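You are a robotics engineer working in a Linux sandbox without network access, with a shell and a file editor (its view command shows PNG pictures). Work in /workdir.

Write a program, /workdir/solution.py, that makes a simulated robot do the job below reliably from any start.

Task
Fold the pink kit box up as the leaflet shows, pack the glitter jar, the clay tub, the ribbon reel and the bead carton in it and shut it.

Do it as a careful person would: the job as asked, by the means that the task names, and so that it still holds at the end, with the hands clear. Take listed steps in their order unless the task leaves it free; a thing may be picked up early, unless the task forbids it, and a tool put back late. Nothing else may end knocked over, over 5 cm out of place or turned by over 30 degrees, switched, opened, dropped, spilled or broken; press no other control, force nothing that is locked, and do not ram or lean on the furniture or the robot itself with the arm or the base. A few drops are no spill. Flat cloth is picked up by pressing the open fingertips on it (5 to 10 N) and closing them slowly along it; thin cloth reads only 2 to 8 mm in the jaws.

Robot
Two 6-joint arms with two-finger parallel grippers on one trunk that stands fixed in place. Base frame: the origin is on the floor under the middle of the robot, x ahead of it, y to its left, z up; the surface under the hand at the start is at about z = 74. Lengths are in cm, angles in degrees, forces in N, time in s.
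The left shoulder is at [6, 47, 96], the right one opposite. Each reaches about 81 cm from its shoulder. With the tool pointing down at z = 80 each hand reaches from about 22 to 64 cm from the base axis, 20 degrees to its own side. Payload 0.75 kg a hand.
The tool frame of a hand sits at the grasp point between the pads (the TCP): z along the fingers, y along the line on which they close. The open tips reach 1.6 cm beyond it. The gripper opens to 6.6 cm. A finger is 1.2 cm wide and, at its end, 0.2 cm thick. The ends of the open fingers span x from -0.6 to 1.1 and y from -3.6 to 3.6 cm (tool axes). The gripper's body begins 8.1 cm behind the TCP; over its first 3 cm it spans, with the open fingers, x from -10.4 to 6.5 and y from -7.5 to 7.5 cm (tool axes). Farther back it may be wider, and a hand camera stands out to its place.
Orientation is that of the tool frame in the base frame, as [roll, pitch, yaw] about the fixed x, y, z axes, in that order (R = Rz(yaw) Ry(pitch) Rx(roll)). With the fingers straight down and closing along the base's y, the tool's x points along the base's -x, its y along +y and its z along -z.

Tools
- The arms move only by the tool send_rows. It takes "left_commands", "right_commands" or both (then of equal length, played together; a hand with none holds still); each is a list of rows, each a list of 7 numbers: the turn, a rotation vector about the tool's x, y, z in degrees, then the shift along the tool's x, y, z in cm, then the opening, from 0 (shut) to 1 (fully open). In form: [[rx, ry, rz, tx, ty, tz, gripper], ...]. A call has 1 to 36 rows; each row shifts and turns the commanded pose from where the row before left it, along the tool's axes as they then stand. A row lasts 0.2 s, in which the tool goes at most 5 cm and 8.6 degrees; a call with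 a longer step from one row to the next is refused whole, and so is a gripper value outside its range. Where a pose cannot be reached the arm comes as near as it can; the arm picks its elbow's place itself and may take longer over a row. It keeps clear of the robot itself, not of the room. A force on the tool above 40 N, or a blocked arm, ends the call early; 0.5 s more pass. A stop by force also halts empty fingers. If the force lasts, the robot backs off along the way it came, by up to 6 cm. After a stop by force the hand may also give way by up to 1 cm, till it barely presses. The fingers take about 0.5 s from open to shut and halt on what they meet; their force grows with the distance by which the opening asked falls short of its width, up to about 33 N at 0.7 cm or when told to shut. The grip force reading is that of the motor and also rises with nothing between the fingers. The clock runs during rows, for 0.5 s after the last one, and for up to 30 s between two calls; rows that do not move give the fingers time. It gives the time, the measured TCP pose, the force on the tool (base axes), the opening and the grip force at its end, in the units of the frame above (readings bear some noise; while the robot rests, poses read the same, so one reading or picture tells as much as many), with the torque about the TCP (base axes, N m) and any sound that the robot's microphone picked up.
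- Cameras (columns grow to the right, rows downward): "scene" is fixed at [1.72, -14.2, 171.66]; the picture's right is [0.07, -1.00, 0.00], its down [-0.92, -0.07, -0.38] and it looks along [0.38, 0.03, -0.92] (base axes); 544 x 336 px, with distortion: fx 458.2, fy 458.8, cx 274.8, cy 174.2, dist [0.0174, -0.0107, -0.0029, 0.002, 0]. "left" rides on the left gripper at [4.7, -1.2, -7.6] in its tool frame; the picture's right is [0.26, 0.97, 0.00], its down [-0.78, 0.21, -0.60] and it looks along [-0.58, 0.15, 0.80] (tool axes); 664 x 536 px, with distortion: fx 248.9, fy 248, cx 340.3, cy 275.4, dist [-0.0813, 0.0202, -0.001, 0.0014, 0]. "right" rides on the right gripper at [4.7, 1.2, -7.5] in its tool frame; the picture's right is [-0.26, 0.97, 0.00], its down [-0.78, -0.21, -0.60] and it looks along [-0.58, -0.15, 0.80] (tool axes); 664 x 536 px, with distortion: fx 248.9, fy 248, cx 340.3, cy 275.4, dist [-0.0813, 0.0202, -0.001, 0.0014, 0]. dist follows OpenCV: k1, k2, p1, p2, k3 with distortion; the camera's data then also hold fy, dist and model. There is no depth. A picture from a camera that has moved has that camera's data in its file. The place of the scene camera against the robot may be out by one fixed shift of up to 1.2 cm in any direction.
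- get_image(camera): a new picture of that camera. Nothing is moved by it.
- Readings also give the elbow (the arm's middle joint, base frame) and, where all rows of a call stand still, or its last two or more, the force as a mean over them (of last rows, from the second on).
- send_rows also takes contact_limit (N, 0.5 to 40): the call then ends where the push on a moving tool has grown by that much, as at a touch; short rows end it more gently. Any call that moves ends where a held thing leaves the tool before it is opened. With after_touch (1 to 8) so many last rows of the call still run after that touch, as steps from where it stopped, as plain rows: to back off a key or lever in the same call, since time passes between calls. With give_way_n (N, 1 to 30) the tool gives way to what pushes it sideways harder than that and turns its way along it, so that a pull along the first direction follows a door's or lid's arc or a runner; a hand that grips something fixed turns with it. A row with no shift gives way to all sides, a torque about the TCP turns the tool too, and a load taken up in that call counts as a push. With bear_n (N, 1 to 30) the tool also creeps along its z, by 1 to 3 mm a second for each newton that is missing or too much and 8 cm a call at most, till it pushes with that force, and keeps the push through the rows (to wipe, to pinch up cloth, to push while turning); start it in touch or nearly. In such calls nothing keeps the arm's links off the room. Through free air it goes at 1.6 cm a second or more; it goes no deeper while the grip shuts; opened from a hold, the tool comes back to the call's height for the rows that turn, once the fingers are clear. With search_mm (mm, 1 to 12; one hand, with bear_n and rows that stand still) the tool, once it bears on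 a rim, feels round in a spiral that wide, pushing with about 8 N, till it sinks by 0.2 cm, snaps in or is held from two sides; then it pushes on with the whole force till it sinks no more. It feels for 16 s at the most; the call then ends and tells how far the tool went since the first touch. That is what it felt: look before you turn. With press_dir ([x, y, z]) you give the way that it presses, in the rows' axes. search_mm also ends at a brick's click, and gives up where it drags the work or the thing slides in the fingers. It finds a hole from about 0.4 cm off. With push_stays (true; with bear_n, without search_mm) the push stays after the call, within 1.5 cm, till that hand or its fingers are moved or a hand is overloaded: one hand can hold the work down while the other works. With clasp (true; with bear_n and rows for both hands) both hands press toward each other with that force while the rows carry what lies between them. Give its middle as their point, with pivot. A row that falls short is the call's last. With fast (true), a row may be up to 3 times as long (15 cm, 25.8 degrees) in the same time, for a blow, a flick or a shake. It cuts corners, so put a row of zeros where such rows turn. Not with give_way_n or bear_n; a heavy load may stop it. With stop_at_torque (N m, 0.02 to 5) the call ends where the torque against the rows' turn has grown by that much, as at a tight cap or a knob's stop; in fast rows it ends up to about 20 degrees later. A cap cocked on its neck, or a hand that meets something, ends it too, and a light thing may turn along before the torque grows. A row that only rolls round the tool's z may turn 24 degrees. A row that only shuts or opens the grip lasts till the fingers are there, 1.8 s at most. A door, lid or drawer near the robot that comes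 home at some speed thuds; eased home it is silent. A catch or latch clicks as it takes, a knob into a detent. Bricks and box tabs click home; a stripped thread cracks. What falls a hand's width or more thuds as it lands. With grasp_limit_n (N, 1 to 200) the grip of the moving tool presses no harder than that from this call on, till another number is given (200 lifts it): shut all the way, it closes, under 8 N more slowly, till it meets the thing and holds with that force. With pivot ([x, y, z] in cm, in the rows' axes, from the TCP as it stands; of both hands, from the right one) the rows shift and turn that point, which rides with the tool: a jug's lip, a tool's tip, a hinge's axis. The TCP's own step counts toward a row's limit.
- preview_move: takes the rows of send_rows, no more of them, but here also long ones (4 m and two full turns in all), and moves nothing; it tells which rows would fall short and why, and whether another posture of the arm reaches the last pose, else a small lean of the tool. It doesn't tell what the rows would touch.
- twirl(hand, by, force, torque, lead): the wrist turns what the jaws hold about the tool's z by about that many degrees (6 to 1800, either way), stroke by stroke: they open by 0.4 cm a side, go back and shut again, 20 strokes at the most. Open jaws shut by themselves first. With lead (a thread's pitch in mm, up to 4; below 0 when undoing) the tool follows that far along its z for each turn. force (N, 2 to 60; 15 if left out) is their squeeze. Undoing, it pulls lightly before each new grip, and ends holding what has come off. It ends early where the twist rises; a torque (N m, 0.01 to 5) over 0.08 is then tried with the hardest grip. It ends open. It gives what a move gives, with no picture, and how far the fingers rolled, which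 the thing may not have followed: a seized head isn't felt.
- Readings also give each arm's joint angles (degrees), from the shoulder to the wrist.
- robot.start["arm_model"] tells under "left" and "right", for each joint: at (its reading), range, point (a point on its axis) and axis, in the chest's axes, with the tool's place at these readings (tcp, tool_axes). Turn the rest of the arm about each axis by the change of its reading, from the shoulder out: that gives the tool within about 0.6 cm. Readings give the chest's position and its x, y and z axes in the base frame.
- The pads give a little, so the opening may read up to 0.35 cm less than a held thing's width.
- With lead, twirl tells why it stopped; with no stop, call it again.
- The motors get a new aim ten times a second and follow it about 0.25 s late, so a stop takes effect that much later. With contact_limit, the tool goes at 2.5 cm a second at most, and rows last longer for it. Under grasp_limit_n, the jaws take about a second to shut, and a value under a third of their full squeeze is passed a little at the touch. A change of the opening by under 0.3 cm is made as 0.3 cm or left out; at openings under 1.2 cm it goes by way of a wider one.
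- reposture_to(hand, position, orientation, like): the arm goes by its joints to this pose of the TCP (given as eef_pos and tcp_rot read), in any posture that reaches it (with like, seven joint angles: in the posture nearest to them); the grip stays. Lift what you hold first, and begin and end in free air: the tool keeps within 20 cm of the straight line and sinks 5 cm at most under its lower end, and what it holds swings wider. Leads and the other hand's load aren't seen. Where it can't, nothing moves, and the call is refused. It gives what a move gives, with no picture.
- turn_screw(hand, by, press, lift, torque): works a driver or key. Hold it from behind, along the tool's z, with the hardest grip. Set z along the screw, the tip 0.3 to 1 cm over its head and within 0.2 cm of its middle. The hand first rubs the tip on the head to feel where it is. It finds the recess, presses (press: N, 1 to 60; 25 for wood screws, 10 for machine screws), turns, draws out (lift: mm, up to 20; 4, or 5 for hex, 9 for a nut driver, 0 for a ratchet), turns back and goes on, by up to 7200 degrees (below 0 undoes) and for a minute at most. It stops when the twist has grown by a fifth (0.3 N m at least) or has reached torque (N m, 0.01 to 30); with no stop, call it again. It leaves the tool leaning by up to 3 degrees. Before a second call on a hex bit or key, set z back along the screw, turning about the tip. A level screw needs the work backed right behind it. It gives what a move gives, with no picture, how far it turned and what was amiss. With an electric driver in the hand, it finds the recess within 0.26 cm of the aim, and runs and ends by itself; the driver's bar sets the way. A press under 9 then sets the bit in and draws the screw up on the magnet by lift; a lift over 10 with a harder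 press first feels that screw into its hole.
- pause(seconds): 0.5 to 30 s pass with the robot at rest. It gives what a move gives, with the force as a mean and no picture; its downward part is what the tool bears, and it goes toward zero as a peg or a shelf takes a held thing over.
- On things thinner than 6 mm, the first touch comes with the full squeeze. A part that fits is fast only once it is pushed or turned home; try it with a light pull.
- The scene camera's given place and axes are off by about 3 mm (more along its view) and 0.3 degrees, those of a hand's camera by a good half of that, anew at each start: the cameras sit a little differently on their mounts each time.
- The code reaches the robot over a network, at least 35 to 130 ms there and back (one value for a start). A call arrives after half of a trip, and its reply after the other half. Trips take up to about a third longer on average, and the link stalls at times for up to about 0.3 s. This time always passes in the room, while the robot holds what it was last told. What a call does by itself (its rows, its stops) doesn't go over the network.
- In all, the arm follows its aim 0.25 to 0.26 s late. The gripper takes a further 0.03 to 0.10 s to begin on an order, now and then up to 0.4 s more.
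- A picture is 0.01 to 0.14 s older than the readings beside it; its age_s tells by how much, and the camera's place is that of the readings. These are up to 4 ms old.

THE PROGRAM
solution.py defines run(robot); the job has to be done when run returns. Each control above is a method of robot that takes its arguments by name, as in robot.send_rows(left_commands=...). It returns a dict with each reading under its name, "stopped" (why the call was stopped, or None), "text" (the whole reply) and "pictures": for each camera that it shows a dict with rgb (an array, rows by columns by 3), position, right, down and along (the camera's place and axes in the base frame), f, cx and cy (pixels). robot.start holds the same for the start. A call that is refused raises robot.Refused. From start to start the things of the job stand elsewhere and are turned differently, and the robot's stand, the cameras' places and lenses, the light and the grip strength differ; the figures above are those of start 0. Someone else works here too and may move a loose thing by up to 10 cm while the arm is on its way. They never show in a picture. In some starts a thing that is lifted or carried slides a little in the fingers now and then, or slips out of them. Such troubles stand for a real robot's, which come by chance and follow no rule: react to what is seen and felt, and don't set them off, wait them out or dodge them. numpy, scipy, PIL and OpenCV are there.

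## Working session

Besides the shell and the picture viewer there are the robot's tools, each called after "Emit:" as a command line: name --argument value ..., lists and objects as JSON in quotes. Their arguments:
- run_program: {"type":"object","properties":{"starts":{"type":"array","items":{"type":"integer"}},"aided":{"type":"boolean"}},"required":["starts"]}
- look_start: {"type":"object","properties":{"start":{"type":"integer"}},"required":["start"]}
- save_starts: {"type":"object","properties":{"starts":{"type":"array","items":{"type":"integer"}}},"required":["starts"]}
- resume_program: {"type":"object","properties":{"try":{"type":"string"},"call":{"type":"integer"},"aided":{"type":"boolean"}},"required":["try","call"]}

Start 0 reads:
clock: 0.0
left_eef_pos: [32.55, 13.69, 104.07]
left_tcp_rot: [179.3, -0.5, 179.8]
left_contact_force: [-0.1, 0.0, 0.4]
left_ft_torque: [0.05, -0.04, -0.02]
left_width: 6.59
left_finger_force: 0.0
left_joint angles: [51.4, 13.7, 0.0, 75.7, 0.0, 91.5, 51.2]
left_elbow: [14.0, 36.9, 123.71]
right_eef_pos: [35.72, -21.56, 105.99]
right_tcp_rot: [-179.4, -0.7, -179.8]
right_contact_force: [0.3, 0.0, 0.4]
right_ft_torque: [0.02, -0.03, 0.01]
right_width: 6.59
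right_finger_force: 0.0
right_joint angles: [40.6, 6.8, 0.0, 81.5, 0.0, 92.7, 40.3]
right_elbow: [13.2, -40.8, 125.09]
chest position: [-0.01, -0.0, 96.02]
chest axes: [[1.0, 0.0, 0.0], [0.0, 1.0, 0.0], [0.0, 0.0, 1.0]]
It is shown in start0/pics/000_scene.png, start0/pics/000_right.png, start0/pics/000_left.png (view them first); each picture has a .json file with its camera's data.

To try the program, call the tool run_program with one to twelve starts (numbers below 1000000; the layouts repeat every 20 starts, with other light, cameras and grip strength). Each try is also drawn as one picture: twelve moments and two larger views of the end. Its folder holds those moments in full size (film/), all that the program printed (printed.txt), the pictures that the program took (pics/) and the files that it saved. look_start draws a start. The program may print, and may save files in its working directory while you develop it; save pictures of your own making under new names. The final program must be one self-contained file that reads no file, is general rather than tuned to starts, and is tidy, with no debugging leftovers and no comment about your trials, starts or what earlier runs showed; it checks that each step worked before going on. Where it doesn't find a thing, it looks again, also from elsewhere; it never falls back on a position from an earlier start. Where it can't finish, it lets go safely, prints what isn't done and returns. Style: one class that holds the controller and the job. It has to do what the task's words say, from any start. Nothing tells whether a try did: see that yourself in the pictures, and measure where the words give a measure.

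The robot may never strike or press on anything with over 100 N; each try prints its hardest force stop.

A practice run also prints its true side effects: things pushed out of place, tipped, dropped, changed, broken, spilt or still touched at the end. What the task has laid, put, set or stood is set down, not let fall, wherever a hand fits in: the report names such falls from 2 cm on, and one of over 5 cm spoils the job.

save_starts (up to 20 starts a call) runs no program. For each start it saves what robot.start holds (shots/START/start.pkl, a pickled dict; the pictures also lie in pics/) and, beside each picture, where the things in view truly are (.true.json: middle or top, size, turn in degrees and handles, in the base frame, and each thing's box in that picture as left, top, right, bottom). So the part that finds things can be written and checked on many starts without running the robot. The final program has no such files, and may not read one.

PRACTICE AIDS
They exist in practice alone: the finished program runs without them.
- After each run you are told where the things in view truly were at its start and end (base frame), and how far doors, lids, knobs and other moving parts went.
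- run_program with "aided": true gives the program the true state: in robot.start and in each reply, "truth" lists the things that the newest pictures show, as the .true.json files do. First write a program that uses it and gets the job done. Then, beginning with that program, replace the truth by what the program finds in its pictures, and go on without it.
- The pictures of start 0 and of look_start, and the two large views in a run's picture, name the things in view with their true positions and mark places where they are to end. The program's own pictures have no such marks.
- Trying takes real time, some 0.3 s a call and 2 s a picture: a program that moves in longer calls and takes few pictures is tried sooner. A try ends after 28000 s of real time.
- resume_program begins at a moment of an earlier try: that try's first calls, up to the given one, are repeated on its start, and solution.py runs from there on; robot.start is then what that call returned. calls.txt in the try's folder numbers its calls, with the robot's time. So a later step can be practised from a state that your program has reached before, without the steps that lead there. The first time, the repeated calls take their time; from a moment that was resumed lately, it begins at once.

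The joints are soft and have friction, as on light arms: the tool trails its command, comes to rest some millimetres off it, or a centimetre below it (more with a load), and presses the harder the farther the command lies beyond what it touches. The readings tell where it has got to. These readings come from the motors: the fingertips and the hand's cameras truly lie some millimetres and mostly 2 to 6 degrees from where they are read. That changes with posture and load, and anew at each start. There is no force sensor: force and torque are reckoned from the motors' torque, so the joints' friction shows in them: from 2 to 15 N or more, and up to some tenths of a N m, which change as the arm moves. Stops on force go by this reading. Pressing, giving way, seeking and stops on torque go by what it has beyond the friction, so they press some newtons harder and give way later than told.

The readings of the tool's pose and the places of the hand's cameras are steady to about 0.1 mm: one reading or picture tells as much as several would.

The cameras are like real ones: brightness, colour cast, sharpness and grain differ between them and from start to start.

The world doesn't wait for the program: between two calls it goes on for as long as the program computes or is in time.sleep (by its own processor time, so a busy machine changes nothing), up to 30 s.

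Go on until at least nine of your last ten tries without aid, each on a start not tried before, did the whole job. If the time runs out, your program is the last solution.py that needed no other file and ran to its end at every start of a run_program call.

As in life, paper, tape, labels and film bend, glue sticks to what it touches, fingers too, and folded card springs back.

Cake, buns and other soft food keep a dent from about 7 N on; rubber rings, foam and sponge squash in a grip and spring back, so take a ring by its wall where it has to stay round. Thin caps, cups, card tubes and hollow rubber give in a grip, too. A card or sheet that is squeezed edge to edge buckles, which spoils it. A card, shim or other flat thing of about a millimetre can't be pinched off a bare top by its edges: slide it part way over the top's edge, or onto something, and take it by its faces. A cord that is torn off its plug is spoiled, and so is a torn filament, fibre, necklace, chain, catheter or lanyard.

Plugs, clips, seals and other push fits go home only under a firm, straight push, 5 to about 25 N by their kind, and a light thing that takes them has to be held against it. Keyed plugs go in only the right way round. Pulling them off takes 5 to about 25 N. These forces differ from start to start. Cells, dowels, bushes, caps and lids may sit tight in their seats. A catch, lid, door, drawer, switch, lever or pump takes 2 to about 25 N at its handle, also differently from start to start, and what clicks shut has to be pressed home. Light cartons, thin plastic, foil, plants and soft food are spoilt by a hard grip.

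```bash
cd /workdir; ls -laR . | head -50; for f in start0/pics/*.json; do echo $f; cat $f; echo; done; nproc; free -g; python3 -c "import cv2, numpy, scipy; print(cv2.__version__, numpy.__version__, scipy.__version__)"; pip list 2>/dev/null
```

```text
.:
total 16
drwxr-xr-x  4 agent agent 4096 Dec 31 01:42 .
drwxr-xr-x 22 root  root  4096 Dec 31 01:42 ..
drwxr-xr-x  2 agent agent 4096 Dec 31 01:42 pics
drwxr-xr-x  3 agent agent 4096 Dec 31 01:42 start0

./pics:
total 8
drwxr-xr-x 2 agent agent 4096 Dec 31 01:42 .
drwxr-xr-x 4 agent agent 4096 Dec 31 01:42 ..

./start0:
total 12
drwxr-xr-x 3 agent agent 4096 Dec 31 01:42 .
drwxr-xr-x 4 agent agent 4096 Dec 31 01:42 ..
drwxr-xr-x 2 agent agent 4096 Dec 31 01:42 pics

./start0/pics:
total 1136
drwxr-xr-x 2 agent agent   4096 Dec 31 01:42 .
drwxr-xr-x 3 agent agent   4096 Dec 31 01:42 ..
-rw-r--r-- 1 agent agent    273 Jan  1  1970 000_left.json
-rw-r--r-- 1 agent agent 453846 Jan  1  1970 000_left.png
-rw-r--r-- 1 agent agent    274 Jan  1  1970 000_right.json
-rw-r--r-- 1 agent agent 443892 Jan  1  1970 000_right.png
-rw-r--r-- 1 agent agent    273 Jan  1  1970 000_scene.json
-rw-r--r-- 1 agent agent 240195 Jan  1  1970 000_scene.png
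start0/pics/000_left.json
{"position": [27.84, 12.39, 111.62], "right": [-0.2531, 0.9674, 0.0132], "down": [0.7824, 0.1967, 0.5909], "along": [0.569, 0.1599, -0.8067], "f": 248.9, "cx": 340.3, "cy": 275.4, "fy": 248.0, "dist": [-0.0813, 0.0202, -0.001, 0.0014, 0], "model": "radial", "age_s": 0.049}
start0/pics/000_right.json
{"position": [31.1, -20.21, 113.61], "right": [0.2517, 0.9677, -0.0152], "down": [0.7847, -0.1948, 0.5886], "along": [0.5666, -0.16, -0.8083], "f": 248.9, "cx": 340.3, "cy": 275.4, "fy": 248.0, "dist": [-0.0813, 0.0202, -0.001, 0.0014, 0], "model": "radial", "age_s": 0.032}
start0/pics/000_scene.json
{"position": [1.72, -14.2, 171.66], "right": [0.0705, -0.9975, 0.0], "down": [-0.9222, -0.0652, -0.3812], "along": [0.3802, 0.0269, -0.9245], "f": 458.2, "cx": 274.8, "cy": 174.2, "fy": 458.8, "dist": [0.0174, -0.0107, -0.0029, 0.002, 0], "model": "radial", "age_s": 0.101}
2
               total        used        free      shared  buff/cache   available
Mem:               3           0           3           0           0           3
Swap:              0           0           0
4.12.0 2.3.5 1.16.1
```

View /workdir/start0/pics/000_scene.png

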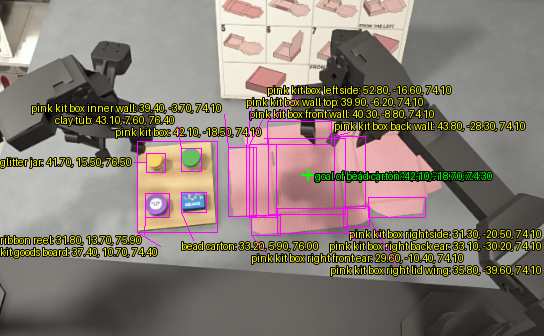

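View /workdir/start0/pics/000_right.png

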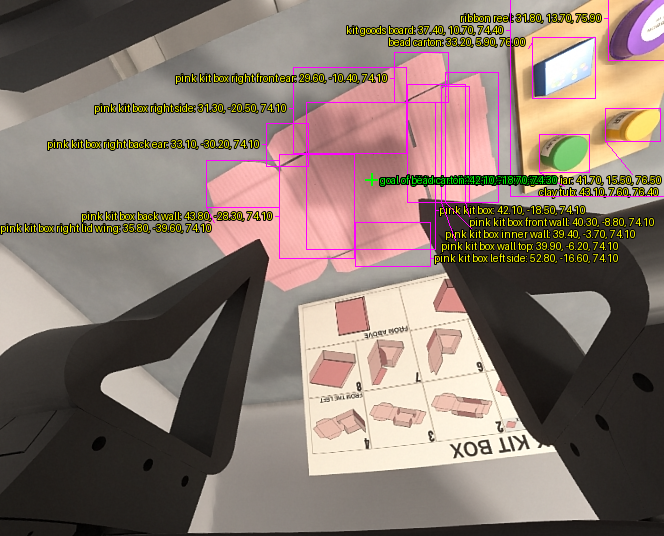

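View /workdir/start0/pics/000_left.png

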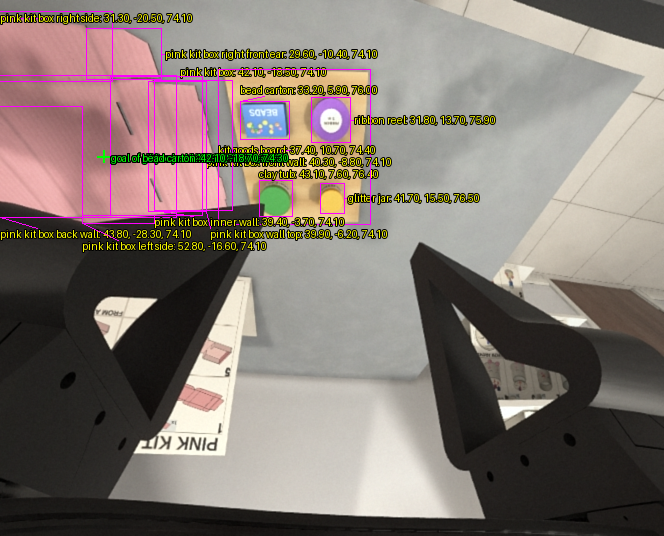

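Emit:
save_starts --starts '[0,1,2,3,4,5,6,7,8,9,10,11,12,13,14,15,16,17,18,19]'

```text
shots/0: start.pkl, pics/000_scene.true.json, pics/000_right.true.json, pics/000_left.true.json
shots/1: start.pkl, pics/000_scene.true.json, pics/000_right.true.json, pics/000_left.true.json
shots/2: start.pkl, pics/000_scene.true.json, pics/000_right.true.json, pics/000_left.true.json
shots/3: start.pkl, pics/000_scene.true.json, pics/000_right.true.json, pics/000_left.true.json
shots/4: start.pkl, pics/000_scene.true.json, pics/000_right.true.json, pics/000_left.true.json
shots/5: start.pkl, pics/000_scene.true.json, pics/000_right.true.json, pics/000_left.true.json
shots/6: start.pkl, pics/000_scene.true.json, pics/000_right.true.json, pics/000_left.true.json
shots/7: start.pkl, pics/000_scene.true.json, pics/000_right.true.json, pics/000_left.true.json
shots/8: start.pkl, pics/000_scene.true.json, pics/000_right.true.json, pics/000_left.true.json
shots/9: start.pkl, pics/000_scene.true.json, pics/000_right.true.json, pics/000_left.true.json
shots/10: start.pkl, pics/000_scene.true.json, pics/000_right.true.json, pics/000_left.true.json
shots/11: start.pkl, pics/000_scene.true.json, pics/000_right.true.json, pics/000_left.true.json
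shots/12: start.pkl, pics/000_scene.true.json, pics/000_right.true.json, pics/000_left.true.json
shots/13: start.pkl, pics/000_scene.true.json, pics/000_right.true.json, pics/000_left.true.json
shots/14: start.pkl, pics/000_scene.true.json, pics/000_right.true.json, pics/000_left.true.json
shots/15: start.pkl, pics/000_scene.true.json, pics/000_right.true.json, pics/000_left.true.json
shots/16: start.pkl, pics/000_scene.true.json, pics/000_right.true.json, pics/000_left.true.json
shots/17: start.pkl, pics/000_scene.true.json, pics/000_right.true.json, pics/000_left.true.json
shots/18: start.pkl, pics/000_scene.true.json, pics/000_right.true.json, pics/000_left.true.json
shots/19: start.pkl, pics/000_scene.true.json, pics/000_right.true.json, pics/000_left.true.json
```

```bash
cd /workdir; ls -R shots/0; cat shots/0/pics/000_scene.true.json; echo; cat shots/0/pics/000_right.true.json; python3 -c "
import pickle
d=pickle.load(open('shots/0/start.pkl','rb'))
for k,v in d.items():
    if k=='pictures':
        for c,p in v.items(): print(c,{a:(b.shape if hasattr(b,'shape') else b) for a,b in p.items()})
    else: print(k,':',v)
"
```

```text
shots/0:
pics
start.pkl

shots/0/pics:
000_left.json
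000_left.png
000_left.true.json
000_right.json
000_right.png
000_right.true.json
000_scene.json
000_scene.png
000_scene.true.json
{"time_s": 0.0, "things": [{"name": "pink kit box", "centre": [42.1, -18.5, 74.1], "size": [17.3, 15.3, 0.3], "yaw": -170.0, "tilt": 0, "foot_top_z": [74.0, 74.3], "box": [268, 138, 345, 214]}, {"name": "glitter jar", "centre": [41.7, 15.5, 76.5], "size": [3.4, 3.4, 3.3], "yaw": -80.0, "tilt": 0, "foot_top_z": [74.9, 78.2], "box": [146, 153, 165, 172]}, {"name": "pink kit box inside", "top": [42.1, -18.7, 74.3], "size": [14.6, 11.6], "yaw": -170.0}, {"name": "clay tub", "centre": [43.1, 7.6, 76.4], "size": [4.4, 4.4, 3.1], "yaw": -80.0, "tilt": 0, "foot_top_z": [74.9, 78.0], "box": [181, 148, 201, 171]}, {"name": "ribbon reel", "centre": [31.8, 13.7, 75.9], "size": [4.7, 4.7, 2.1], "yaw": -80.0, "tilt": 0, "foot_top_z": [74.9, 77.0], "box": [145, 193, 169, 217]}, {"name": "bead carton", "centre": [33.2, 5.9, 76.0], "size": [5.0, 3.6, 2.2], "yaw": -80.0, "tilt": 0, "foot_top_z": [74.9, 77.1], "box": [181, 192, 206, 212]}, {"name": "kit goods board", "centre": [37.4, 10.7, 74.4], "size": [17.0, 20.0, 0.9], "yaw": -80.0, "tilt": 0, "foot_top_z": [74.0, 74.9], "box": [137, 141, 217, 232]}, {"name": "pink kit box right side", "centre": [31.3, -20.5, 74.1], "moves": "turns", "axis": [-0.18, 0.98, 0.0], "pivot": [33.6, -20.1, 74.1], "now": 0.0, "shut_open": [90.0, 0.0], "box": [277, 208, 347, 233]}, {"name": "pink kit box right back ear", "centre": [33.1, -30.2, 74.1], "handles": [[33.9, -32.0, 74.1]], "moves": "turns", "axis": [-0.98, -0.18, 0.0], "pivot": [32.6, -27.7, 74.1], "now": 0.0, "shut_open": [90.0, 0.0], "box": [343, 206, 369, 226]}, {"name": "pink kit box back wall", "centre": [43.8, -28.3, 74.1], "moves": "turns", "axis": [-0.98, -0.18,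 0.0], "pivot": [43.4, -26.1, 74.1], "now": -0.0, "shut_open": [90.0, 0.0], "box": [334, 136, 365, 208]}, {"name": "pink kit box right front ear", "centre": [29.6, -10.4, 74.1], "handles": [[29.6, -8.2, 74.1]], "moves": "turns", "axis": [0.98, 0.18, 0.0], "pivot": [30.0, -13.3, 74.1], "now": -0.0, "shut_open": [90.0, 0.0], "box": [251, 215, 280, 235]}, {"name": "pink kit box front wall", "centre": [40.3, -8.8, 74.1], "moves": "turns", "axis": [0.98, 0.18, 0.0], "pivot": [40.7, -11.0, 74.1], "now": -0.0, "shut_open": [90.0, 0.0], "box": [249, 144, 276, 217]}, {"name": "pink kit box inner wall", "centre": [39.4, -3.7, 74.1], "handles": [[39.2, -2.3, 74.1]], "moves": "turns", "axis": [0.98, 0.18, 0.0], "pivot": [39.8, -5.9, 74.1], "now": 0.0, "shut_open": [90.0, 0.0], "box": [228, 147, 253, 216]}, {"name": "pink kit box wall top", "centre": [39.9, -6.2, 74.1], "moves": "turns", "axis": [0.98, 0.18, 0.0], "pivot": [39.9, -6.6, 74.1], "now": -0.0, "shut_open": [90.0, 0.0], "box": [246, 147, 256, 216]}, {"name": "pink kit box right lid wing", "centre": [35.8, -39.6, 74.1], "handles": [[34.8, -40.8, 74.1]], "moves": "turns", "axis": [-0.18, 0.98, 0.0], "pivot": [37.4, -39.0, 74.1], "now": 0.0, "shut_open": [90.0, 0.0], "box": [368, 197, 425, 217]}, {"name": "pink kit box left side", "centre": [52.8, -16.6, 74.1], "moves": "turns", "axis": [0.18, -0.98, 0.0], "pivot": [50.6, -17.0, 74.1], "now": 0.0, "shut_open": [90.0, 0.0], "box": [267, 121, 331, 144]}]}
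{"time_s": 0.0, "things": [{"name": "pink kit box", "centre": [42.1, -18.5, 74.1], "size": [17.3, 15.3, 0.3], "yaw": -170.0, "tilt": 0, "foot_top_z": [74.0, 74.3], "box": [306, 102, 435, 249]}, {"name": "glitter jar", "centre": [41.7, 15.5, 76.5], "size": [3.4, 3.4, 3.3], "yaw": -80.0, "tilt": 0, "foot_top_z": [74.9, 78.2], "box": [605, 108, 660, 141]}, {"name": "pink kit box inside", "top": [42.1, -18.7, 74.3], "size": [14.6, 11.6], "yaw": -170.0}, {"name": "clay tub", "centre": [43.1, 7.6, 76.4], "size": [4.4, 4.4, 3.1], "yaw": -80.0, "tilt": 0, "foot_top_z": [74.9, 78.0], "box": [539, 134, 589, 172]}, {"name": "ribbon reel", "centre": [31.8, 13.7, 75.9], "size": [4.7, 4.7, 2.1], "yaw": -80.0, "tilt": 0, "foot_top_z": [74.9, 77.0], "box": [608, -21, 702, 60]}, {"name": "bead carton", "centre": [33.2, 5.9, 76.0], "size": [5.0, 3.6, 2.2], "yaw": -80.0, "tilt": 0, "foot_top_z": [74.9, 77.1], "box": [532, 37, 595, 98]}, {"name": "kit goods board", "centre": [37.4, 10.7, 74.4], "size": [17.0, 20.0, 0.9], "yaw": -80.0, "tilt": 0, "foot_top_z": [74.0, 74.9], "box": [510, -22, 706, 196]}, {"name": "pink kit box right side", "centre": [31.3, -20.5, 74.1], "moves": "turns", "axis": [-0.18, 0.98, 0.0], "pivot": [33.6, -20.1, 74.1], "now": 0.0, "shut_open": [90.0, 0.0], "box": [293, 67, 406, 153]}, {"name": "pink kit box right back ear", "centre": [33.1, -30.2, 74.1], "handles": [[33.9, -32.0, 74.1]], "moves": "turns", "axis": [-0.98, -0.18, 0.0], "pivot": [32.6, -27.7, 74.1], "now": 0.0, "shut_open": [90.0, 0.0], "box": [266, 123, 308, 166]}, {"name": "pink kit box back wall", "centre": [43.8, -28.3, 74.1], "moves": "turns", "axis": [-0.98, -0.18, 0.0], "pivot": [43.4, -26.1, 74.1], "now": -0.0, "shut_open": [90.0, 0.0], "box": [279, 154, 354, 258]}, {"name": "pink kit box right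 front ear", "centre": [29.6, -10.4, 74.1], "handles": [[29.6, -8.2, 74.1]], "moves": "turns", "axis": [0.98, 0.18, 0.0], "pivot": [30.0, -13.3, 74.1], "now": -0.0, "shut_open": [90.0, 0.0], "box": [394, 52, 448, 102]}, {"name": "pink kit box front wall", "centre": [40.3, -8.8, 74.1], "moves": "turns", "axis": [0.98, 0.18, 0.0], "pivot": [40.7, -11.0, 74.1], "now": -0.0, "shut_open": [90.0, 0.0], "box": [407, 84, 465, 202]}, {"name": "pink kit box inner wall", "centre": [39.4, -3.7, 74.1], "handles": [[39.2, -2.3, 74.1]], "moves": "turns", "axis": [0.98, 0.18, 0.0], "pivot": [39.8, -5.9, 74.1], "now": 0.0, "shut_open": [90.0, 0.0], "box": [445, 72, 498, 202]}, {"name": "pink kit box wall top", "centre": [39.9, -6.2, 74.1], "moves": "turns", "axis": [0.98, 0.18, 0.0], "pivot": [39.9, -6.6, 74.1], "now": -0.0, "shut_open": [90.0, 0.0], "box": [441, 86, 469, 202]}, {"name": "pink kit box right lid wing", "centre": [35.8, -39.6, 74.1], "handles": [[34.8, -40.8, 74.1]], "moves": "turns", "axis": [-0.18, 0.98, 0.0], "pivot": [37.4, -39.0, 74.1], "now": 0.0, "shut_open": [90.0, 0.0], "box": [206, 160, 279, 207]}, {"name": "pink kit box left side", "centre": [52.8, -16.6, 74.1], "moves": "turns", "axis": [0.18, -0.98, 0.0], "pivot": [50.6, -17.0, 74.1], "now": 0.0, "shut_open": [90.0, 0.0], "box": [355, 222, 430, 266]}]}stopped : None
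text : clock: 0.0
left_eef_pos: [32.55, 13.69, 104.07]
left_tcp_rot: [179.3, -0.5, 179.8]
left_contact_force: [-0.1, 0.0, 0.4]
left_ft_torque: [0.05, -0.04, -0.02]
left_width: 6.59
left_finger_force: 0.0
left_joint angles: [51.4, 13.7, 0.0, 75.7, 0.0, 91.5, 51.2]
left_elbow: [14.0, 36.9, 123.71]
right_eef_pos: [35.72, -21.56, 105.99]
right_tcp_rot: [-179.4, -0.7, -179.8]
right_contact_force: [0.3, 0.0, 0.4]
right_ft_torque: [0.02, -0.03, 0.01]
right_width: 6.59
right_finger_force: 0.0
right_joint angles: [40.6, 6.8, 0.0, 81.5, 0.0, 92.7, 40.3]
right_elbow: [13.2, -40.8, 125.09]
chest position: [-0.01, -0.0, 96.02]
chest axes: [[1.0, 0.0, 0.0], [0.0, 1.0, 0.0], [0.0, 0.0, 1.0]]
clock : 0.0
left_eef_pos : [32.55, 13.69, 104.07]
left_tcp_rot : [179.3, -0.5, 179.8]
left_contact_force : [-0.1, 0.0, 0.4]
left_ft_torque : [0.05, -0.04, -0.02]
left_width : 6.59
left_finger_force : 0.0
left_joint angles : [51.4, 13.7, 0.0, 75.7, 0.0, 91.5, 51.2]
left_elbow : [14.0, 36.9, 123.71]
right_eef_pos : [35.72, -21.56, 105.99]
right_tcp_rot : [-179.4, -0.7, -179.8]
right_contact_force : [0.3, 0.0, 0.4]
right_ft_torque : [0.02, -0.03, 0.01]
right_width : 6.59
right_finger_force : 0.0
right_joint angles : [40.6, 6.8, 0.0, 81.5, 0.0, 92.7, 40.3]
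right_elbow : [13.2, -40.8, 125.09]
chest position : [-0.01, -0.0, 96.02]
chest axes : [[1.0, 0.0, 0.0], [0.0, 1.0, 0.0], [0.0, 0.0, 1.0]]
scene {'position': (3,), 'right': (3,), 'down': (3,), 'along': (3,), 'f': 458.2, 'cx': 274.8, 'cy': 174.2, 'fy': 458.8, 'dist': (5,), 'model': 'radial', 'age_s': 0.101, 'rgb': (336, 544, 3)}
right {'position': (3,), 'right': (3,), 'down': (3,), 'along': (3,), 'f': 248.9, 'cx': 340.3, 'cy': 275.4, 'fy': 248.0, 'dist': (5,), 'model': 'radial', 'age_s': 0.032, 'rgb': (536, 664, 3)}
left {'position': (3,), 'right': (3,), 'down': (3,), 'along': (3,), 'f': 248.9, 'cx': 340.3, 'cy': 275.4, 'fy': 248.0, 'dist': (5,), 'model': 'radial', 'age_s': 0.049, 'rgb': (536, 664, 3)}
arm_model : {'left': {'at': [51.43, 13.72, 0.0, 75.7, 0.02, 91.49, 51.19], 'range': [[-175.0, 175.0], [-104.0, 70.0], [0.0, 0.0], [2.0, 178.0], [-175.0, 175.0], [-105.0, 126.0], [-175.0, 175.0]], 'point': [[6.0, 47.0, -4.8], [6.0, 47.0, 0.0], [6.0, 47.0, 0.0], [14.04, 36.91, 27.73], [26.51, 21.28, 27.93], [32.74, 13.46, 28.04], [32.64, 13.59, 17.56]], 'axis': [[0.0, 0.0, -1.0], [0.7819, 0.6234, 0.0], [0.0, 0.0, 0.0], [0.7819, 0.6234, 0.0], [-0.6234, 0.7818, -0.0101], [0.7819, 0.6234, -0.0004], [0.0102, -0.0121, 0.9999]], 'slides': [False, False, False, False, False, False, False], 'tcp': [32.55, 13.7, 8.06], 'tool_axes': [[-1.0, 0.0034, 0.0094], [0.0035, 0.9999, 0.0121], [-0.0094, 0.0121, -0.9999]]}, 'right': {'at': [40.55, 6.82, 0.0, 81.47, 0.02, 92.71, 40.3], 'range': [[-175.0, 175.0], [-104.0, 70.0], [0.0, 0.0], [2.0, 178.0], [-175.0, 175.0], [-105.0, 126.0], [-175.0, 175.0]], 'point': [[6.0, -47.0, -4.81], [6.0, -47.0, 0.0], [6.0, -47.0, 0.0], [13.2, -40.84, 29.08], [28.39, -27.84, 29.68], [35.99, -21.34, 29.98], [35.84, -21.46, 19.5]], 'axis': [[0.0, 0.0, 1.0], [-0.6501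, 0.7598, 0.0], [0.0, 0.0, 0.0], [-0.6501, 0.7598, 0.0], [0.7595, 0.6498, 0.0299], [-0.6501, 0.7598, 0.0004], [-0.0136, -0.0111, -0.9998]], 'slides': [False, False, False, False, False, False, False], 'tcp': [35.72, -21.56, 10.0], 'tool_axes': [[-0.9999, -0.0035, 0.0128], [-0.0036, 0.9999, -0.011], [-0.0128, -0.0111, -0.9999]]}}
```

```bash
cd /workdir; mkdir -p v; python3 -c "
import cv2,numpy as np
ims=[cv2.imread(f'shots/{i}/pics/000_scene.png') for i in range(20)]
for i,im in enumerate(ims): cv2.putText(im,str(i),(5,25),0,0.9,(0,255,255),2)
for k in range(2):
    sub=ims[k*10:k*10+10]+[np.zeros_like(ims[0])]*2
    cv2.imwrite(f'v/scenes{k}.png',np.vstack([np.hstack(sub[r*3:r*3+3]) for r in range(4)]))
"
```

```text
(no output)
```

View /workdir/v/scenes0.png

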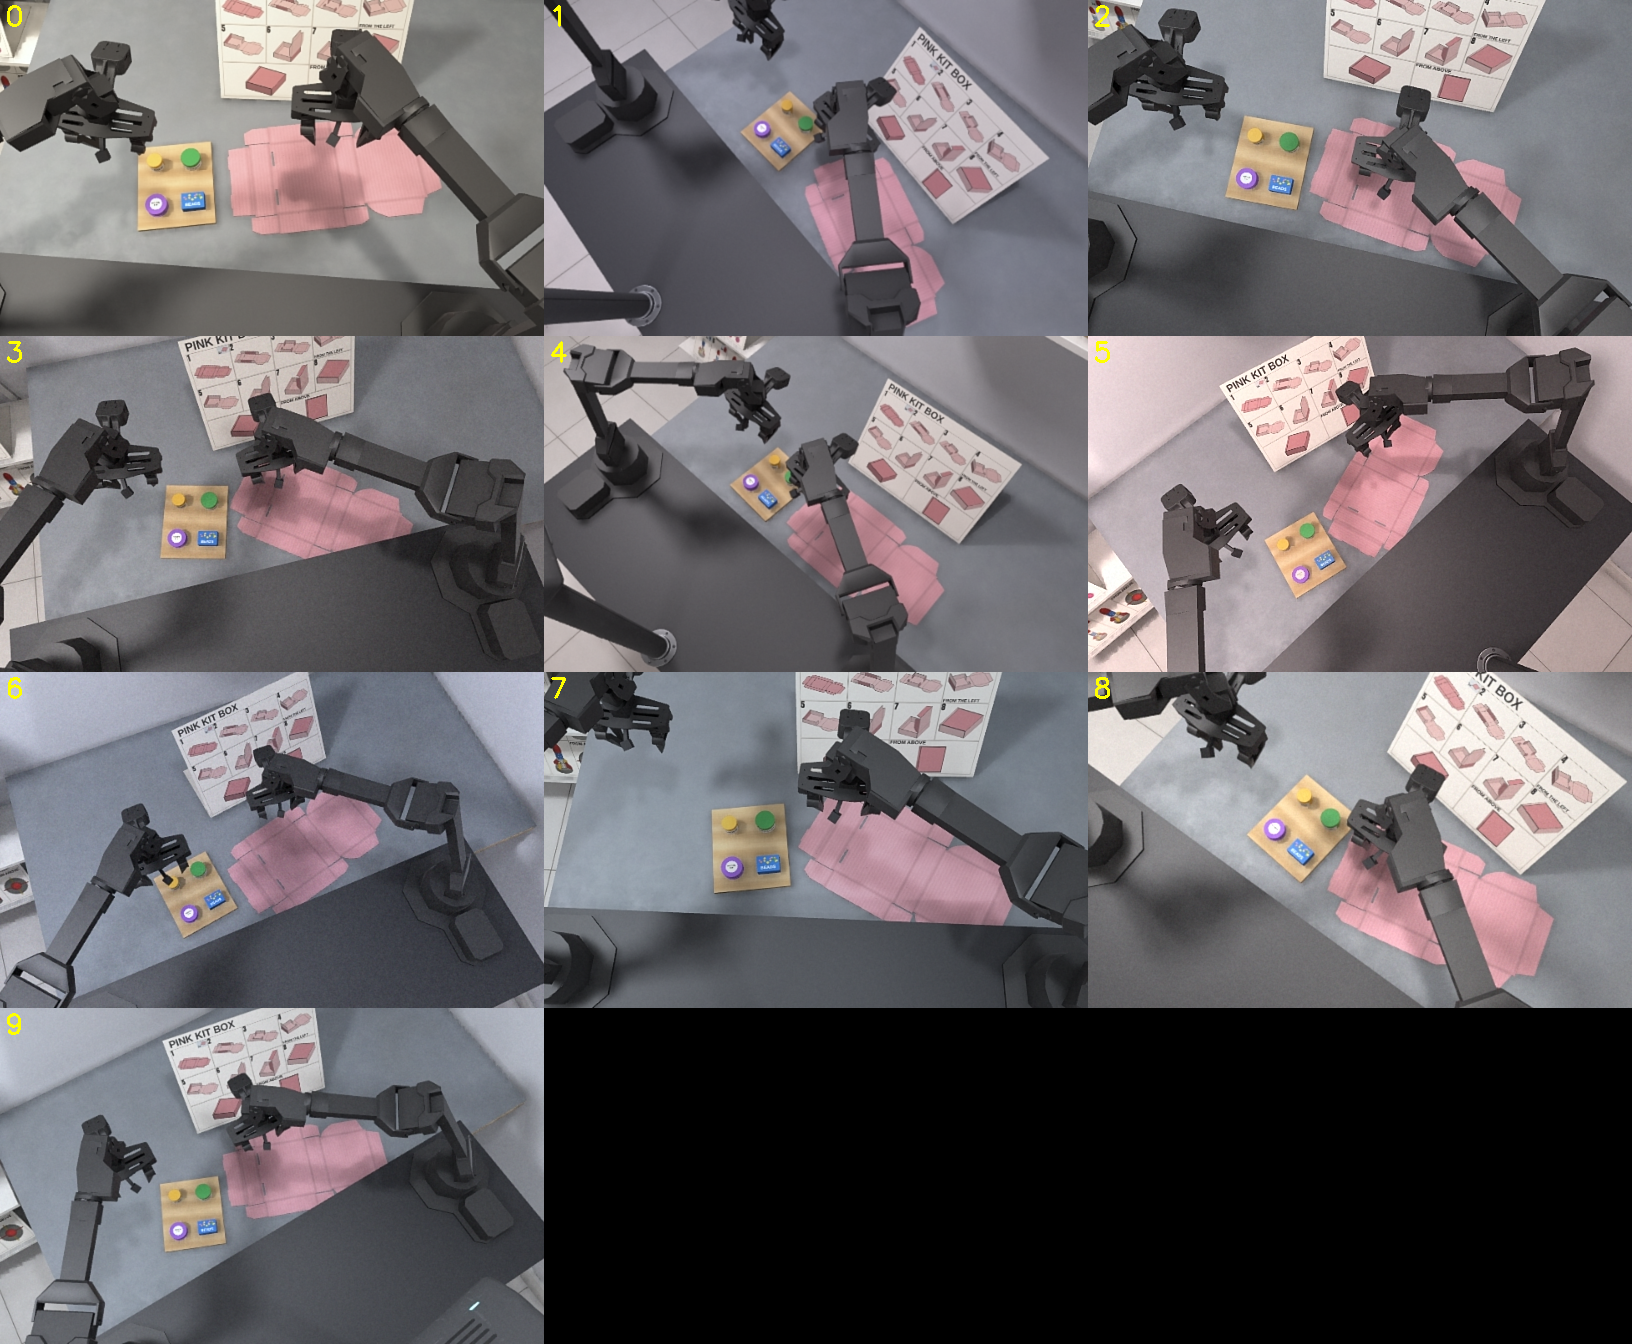

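View /workdir/v/scenes1.png

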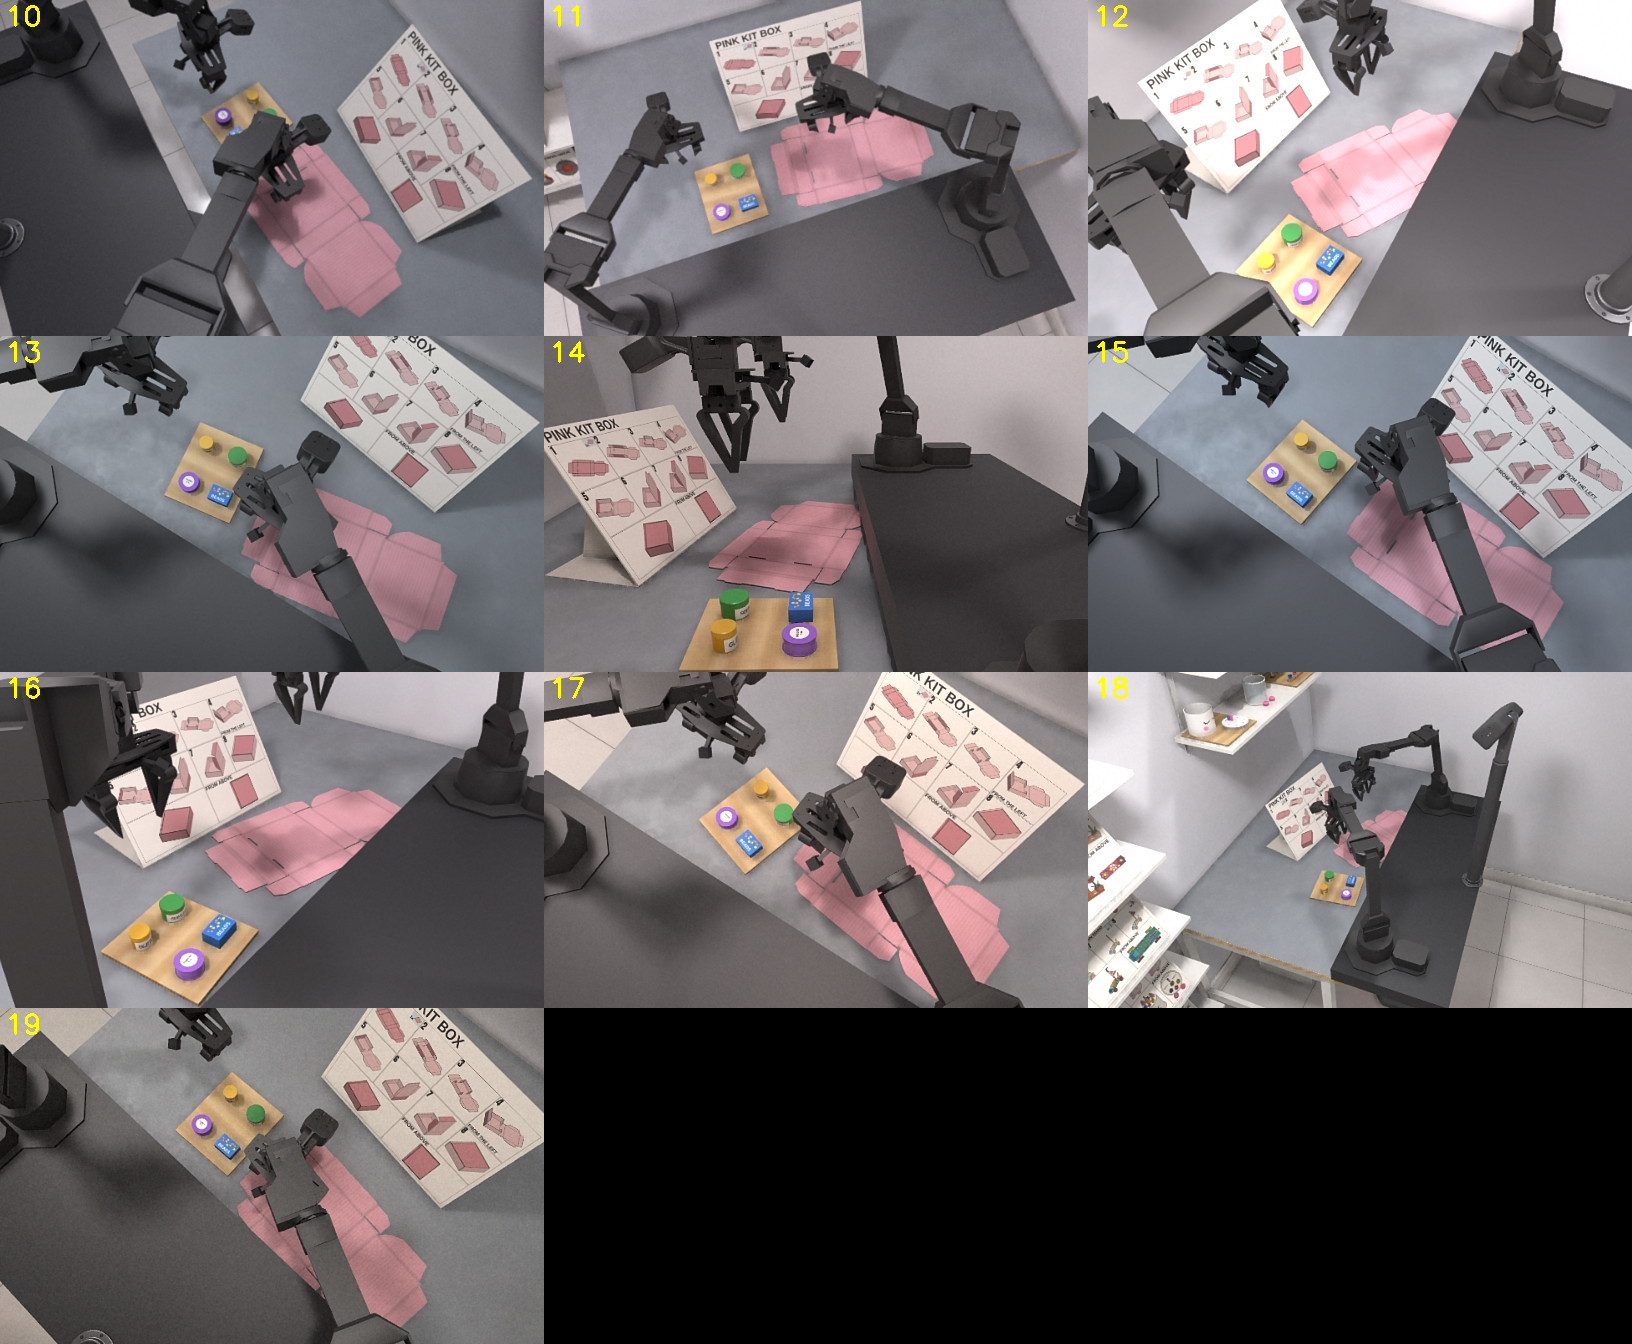

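```bash
cd /workdir; cat > tr.py <<'E'
import json,pickle,numpy as np
def things(i):
    T={}
    for c in ['scene','right','left']:
        for t in json.load(open(f'shots/{i}/pics/000_{c}.true.json'))['things']: T[t['name']]=t
    return T
if __name__=='__main__':
  allnames=set()
  for i in range(20):
    T=things(i); allnames|=set(T)
    d=pickle.load(open(f'shots/{i}/start.pkl','rb'))
    b=T['pink kit box']
    print(i,b['centre'],b['size'],b['yaw'],'|',[ (T[n]['centre'][:2],T[n]['size']) for n in ['glitter jar','clay tub','ribbon reel','bead carton']],T['bead carton']['yaw'],T['kit goods board']['centre'],T['kit goods board']['yaw'])
    print('    ',d['left_eef_pos'],d['right_eef_pos'],d['chest position'],d['arm_model']['left']['point'][1],np.round(d['pictures']['scene']['position']),d['pictures']['scene']['f'],d['pictures']['left']['f'],d['pictures']['left']['rgb'].shape)
  print(allnames)
E
python3 tr.py
```

```text
0 [42.1, -18.5, 74.1] [17.3, 15.3, 0.3] -170.0 | [([41.7, 15.5], [3.4, 3.4, 3.3]), ([43.1, 7.6], [4.4, 4.4, 3.1]), ([31.8, 13.7], [4.7, 4.7, 2.1]), ([33.2, 5.9], [5.0, 3.6, 2.2])] -80.0 [37.4, 10.7, 74.4] -80.0
     [32.55, 13.69, 104.07] [35.72, -21.56, 105.99] [-0.01, -0.0, 96.02] [6.0, 47.0, 0.0] [  2. -14. 172.] 458.2 248.9 (536, 664, 3)
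1 [34.8, -16.7, 74.1] [17.3, 15.3, 0.3] 161.0 | [([39.1, 21.6], [3.4, 3.4, 3.3]), ([39.6, 13.6], [4.4, 4.4, 3.1]), ([29.2, 21.0], [4.7, 4.7, 2.1]), ([29.6, 13.0], [5.0, 3.6, 2.2])] -87.0 [34.4, 17.3, 74.4] -87.0
     [38.15, 27.86, 98.77] [34.85, -5.18, 101.09] [-0.0, 0.0, 95.98] [6.0, 47.0, 0.0] [ 10. -26. 173.] 366.9 248.9 (536, 664, 3)Traceback (most recent call last):
  File "/workdir/tr.py", line 13, in <module>
    print(i,b['centre'],b['size'],b['yaw'],'|',[ (T[n]['centre'][:2],T[n]['size']) for n in ['glitter jar','clay tub','ribbon reel','bead carton']],T['bead carton']['yaw'],T['kit goods board']['centre'],T['kit goods board']['yaw'])
                                                                                                                                                                            ~^^^^^^^^^^^^^^^^^^^
KeyError: 'kit goods board'
```

```bash
cd /workdir; cat > tr.py <<'E'
import json,pickle,numpy as np
def things(i):
    T={}
    for c in ['scene','right','left']:
        for t in json.load(open(f'shots/{i}/pics/000_{c}.true.json'))['things']: T[t['name']]=t
    return T
if __name__=='__main__':
  allnames=set()
  for i in range(20):
    T=things(i); allnames|=set(T)
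    d=pickle.load(open(f'shots/{i}/start.pkl','rb'))
    b=T['pink kit box']
    print(i,b['centre'][:2],b['size'][:2],round((b['yaw']+360)%360-180),'|',[ (T[n]['centre'][:2]) for n in ['glitter jar','clay tub','ribbon reel','bead carton']],T['bead carton']['yaw'],np.round(d['pictures']['scene']['position']),d['pictures']['scene']['f'],d['pictures']['left']['f'],d['left_eef_pos'],d['right_eef_pos'])
  print(allnames)
  print({(n,tuple(things(i)[n]['size'])) for i in range(20) for n in ['glitter jar','clay tub','ribbon reel','bead carton']})
  # parts in the box frame
  P={}
  for i in range(20):
    T=things(i); b=T['pink kit box']; a=np.radians(b['yaw']+180); R=np.array([[np.cos(a),-np.sin(a)],[np.sin(a),np.cos(a)]])
    for n,t in T.items():
        if 'pivot' in t:
            P.setdefault(n,[]).append(np.r_[(np.array(t['centre'][:2])-b['centre'][:2])@R,(np.array(t['pivot'][:2])-b['centre'][:2])@R,np.array(t['axis'][:2])@R,(np.array(t.get('handles',[[np.nan]*3])[0][:2])-b['centre'][:2])@R,t['shut_open']])
  for n,v in sorted(P.items()): print(n[13:],len(v),np.round(np.mean(v,0),2))
E
python3 tr.py
```

```text
0 [42.1, -18.5] [17.3, 15.3] 10 | [[41.7, 15.5], [43.1, 7.6], [31.8, 13.7], [33.2, 5.9]] -80.0 [  2. -14. 172.] 458.2 248.9 [32.55, 13.69, 104.07] [35.72, -21.56, 105.99]
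1 [34.8, -16.7] [17.3, 15.3] -19 | [[39.1, 21.6], [39.6, 13.6], [29.2, 21.0], [29.6, 13.0]] -87.0 [ 10. -26. 173.] 366.9 248.9 [38.15, 27.86, 98.77] [34.85, -5.18, 101.09]
2 [34.2, -12.4] [17.3, 15.3] -7 | [[38.0, 20.3], [38.3, 12.3], [28.0, 20.0], [28.3, 12.0]] -88.0 [ 18.  -9. 173.] 424.1 248.9 [34.83, 23.04, 103.04] [32.9, -12.64, 98.61]
3 [33.4, -11.8] [17.3, 15.3] -36 | [[41.1, 19.2], [39.2, 11.5], [31.4, 21.6], [29.5, 13.9]] -104.0 [  8.   1. 171.] 364.9 248.9 [39.16, 23.03, 99.44] [34.78, -5.78, 97.69]
4 [35.5, -13.9] [17.3, 15.3] 0 | [[39.1, 19.3], [38.5, 11.3], [29.1, 20.0], [28.5, 12.1]] -94.0 [ -6. -41. 201.] 458.2 248.9 [31.89, 15.23, 105.21] [27.4, -9.1, 106.89]
5 [32.9, -11.6] [17.3, 15.3] 19 | [[40.4, 19.2], [38.8, 11.4], [30.6, 21.2], [29.0, 13.4]] -101.0 [ 12.  14. 173.] 328.0 248.9 [40.28, 26.31, 102.78] [38.81, -15.07, 96.8]
6 [33.5, -14.7] [17.3, 15.3] 13 | [[38.7, 19.4], [39.8, 11.4], [28.8, 18.1], [29.9, 10.1]] -83.0 [ -8.   8. 203.] 458.2 248.9 [30.56, 17.8, 106.95] [39.41, -13.35, 97.32]
7 [34.6, -15.2] [17.3, 15.3] -28 | [[39.3, 19.2], [40.4, 11.3], [29.4, 17.8], [30.5, 9.9]] -82.0 [  2.  -3. 174.] 458.2 248.9 [46.69, 32.66, 98.0] [34.61, -6.44, 100.87]
8 [37.3, -12.8] [17.3, 15.3] 11 | [[40.3, 19.1], [39.4, 11.1], [30.4, 20.1], [29.5, 12.2]] -96.0 [ 15. -16. 176.] 458.2 248.9 [33.69, 24.69, 103.4] [34.53, -6.82, 99.8]
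9 [33.4, -12.2] [17.3, 15.3] -21 | [[42.0, 18.9], [38.9, 11.5], [32.8, 22.8], [29.6, 15.4]] -113.0 [ -5.  15. 202.] 458.2 248.9 [38.48, 24.77, 105.47] [34.69, -6.28, 100.37]
10 [44.7, -21.9] [17.3, 15.3] 7 | [[47.1, 10.8], [48.1, 2.9], [37.2, 9.6], [38.2, 1.6]] -83.0 [ 22. -47. 170.] 386.1 248.9 [34.64, 6.29, 98.82] [35.48, -21.99, 98.45]
11 [35.1, -15.4] [17.3, 15.3] -4 | [[38.7, 20.5], [38.9, 12.5], [28.7, 20.2], [28.9, 12.2]] -89.0 [ -7.   3. 206.] 458.2 248.9 [40.03, 23.53, 96.92] [32.68, -13.22, 105.75]
12 [32.2, -11.7] [17.3, 15.3] -30 | [[39.4, 19.9], [38.5, 11.9], [29.5, 21.0], [28.6, 13.1]] -97.0 [  5.  45. 155.] 420.7 248.9 [42.77, 31.47, 104.54] [33.61, -10.62, 104.49]
13 [32.2, -17.2] [17.3, 15.3] 8 | [[39.4, 19.0], [40.5, 11.0], [29.5, 17.7], [30.6, 9.7]] -82.0 [ 17. -13. 176.] 433.0 248.9 [35.12, 22.69, 104.66] [27.81, -7.59, 105.99]
14 [32.9, -11.7] [17.3, 15.3] -16 | [[39.5, 22.5], [39.7, 14.5], [29.5, 22.3], [29.7, 14.3]] -89.0 [ 26.  72. 112.] 433.9 248.9 [37.14, 18.95, 100.46] [34.17, -8.58, 102.17]
15 [35.8, -15.7] [17.3, 15.3] 0 | [[39.3, 22.4], [38.7, 14.4], [29.3, 23.1], [28.7, 15.1]] -94.0 [ 11. -15. 176.] 458.2 248.9 [34.1, 24.04, 105.09] [34.92, -4.75, 100.69]
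16 [36.3, -17.8] [17.3, 15.3] -17 | [[38.6, 21.6], [39.6, 13.7], [28.7, 20.4], [29.7, 12.5]] -83.0 [-10.  49. 134.] 457.9 248.9 [37.54, 18.0, 98.77] [31.83, -15.18, 105.33]
17 [36.7, -11.3] [17.3, 15.3] -8 | [[40.4, 21.2], [38.1, 13.6], [30.8, 24.1], [28.5, 16.5]] -107.0 [ 10. -12. 174.] 458.2 248.9 [35.66, 21.75, 102.9] [28.37, -5.28, 106.67]
18 [30.8, -17.2] [17.3, 15.3] -24 | [[38.2, 21.1], [39.1, 13.1], [28.3, 19.9], [29.2, 12.0]] -83.0 [-24. 141. 223.] 458.2 248.9 [31.46, 16.07, 105.44] [32.75, -13.14, 105.18]
19 [30.1, -13.4] [17.3, 15.3] -7 | [[38.0, 20.5], [38.2, 12.5], [28.0, 20.2], [28.2, 12.2]] -88.0 [ 14. -16. 172.] 429.3 248.9 [35.09, 22.63, 100.79] [28.05, -6.4, 94.6]
{'pink kit box left side', 'kit goods board', 'bead carton', 'pink kit box inside', 'glitter jar', 'clay tub', 'pink kit box right front ear', 'pink kit box lid', 'pink kit box wall top', 'pink kit box left back ear', 'pink kit box', 'pink kit box left lid wing', 'pink kit box inner wall', 'pink kit box right lid wing', 'pink kit box left front ear', 'pink kit box back wall', 'pink kit box right back ear', 'leaflet', 'ribbon reel', 'pink kit box front wall', 'pink kit box right side'}
{('glitter jar', (3.4, 3.4, 3.3)), ('bead carton', (5.0, 3.6, 2.2)), ('ribbon reel', (4.7, 4.7, 2.1)), ('clay tub', (4.4, 4.4, 3.1))}
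back wall 20 [-1.00e-02 -9.94e+00 -2.00e-02 -7.65e+00 -1.00e+00  0.00e+00       nan
       nan  9.00e+01  0.00e+00]
front wall 20 [-1.00e-02  9.92e+00 -1.00e-02  7.65e+00  1.00e+00 -0.00e+00       nan
       nan  9.00e+01  0.00e+00]
inner wall 19 [ 2.000e-02  1.506e+01  1.000e-02  1.285e+01  1.000e+00 -0.000e+00
  2.000e-02  1.647e+01  9.000e+01  0.000e+00]
left back ear 5 [ 10.89  -9.9   10.97  -7.38  -1.     0.     9.94 -11.79  90.     0.  ]
left front ear 18 [10.91 10.16 10.98  7.31  1.   -0.   10.   12.38 90.    0.  ]
left lid wing 1 [ 9.830e+00 -1.967e+01  8.130e+00 -1.940e+01 -1.000e-02 -1.000e+00
  1.096e+01 -2.070e+01  9.000e+01  0.000e+00]
left side 20 [ 1.09e+01 -1.00e-02  8.64e+00 -1.00e-02 -0.00e+00 -1.00e+00       nan
       nan  9.00e+01  0.00e+00]
lid 1 [-1.000e-01 -1.932e+01 -6.000e-02 -1.214e+01 -1.000e+00  1.000e-02
        nan        nan  9.000e+01  0.000e+00]
right back ear 18 [-10.91  -9.84 -10.99  -7.31  -1.     0.   -10.49 -11.76  90.     0.  ]
right front ear 19 [-10.89  10.18 -10.96   7.33   1.    -0.   -10.47  12.42  90.     0.  ]
right lid wing 2 [ -9.96 -19.6   -8.25 -19.35  -0.     1.   -11.18 -20.64  90.     0.  ]
right side 20 [-10.92  -0.    -8.65   0.     0.     1.      nan    nan  90.     0.  ]
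wall top 20 [ 1.000e-02  1.251e+01  0.000e+00  1.216e+01  1.000e+00 -0.000e+00
        nan        nan  9.000e+01  0.000e+00]
```

```bash
cd /workdir; python3 -c "
import cv2,numpy as np,json
from tr import things
for i in range(20):
    T=things(i)
    if 'leaflet' in T: print(i,T['leaflet'])
a=cv2.imread('shots/12/pics/000_scene.png')[0:200,30:260]
b=cv2.imread('shots/14/pics/000_scene.png')[50:260,0:200]
cv2.imwrite('v/a.png',np.hstack([cv2.resize(a,(920,800),interpolation=cv2.INTER_CUBIC),cv2.resize(b,(760,800),interpolation=cv2.INTER_CUBIC)]))
"
```

```text
1 {'name': 'leaflet', 'centre': [62.7, -14.5, 87.3], 'size': [42.0, 19.3, 26.5], 'yaw': -96.0, 'tilt': 0, 'foot_top_z': [74.0, 100.5], 'box': [-3, 168, 161, 342]}
```

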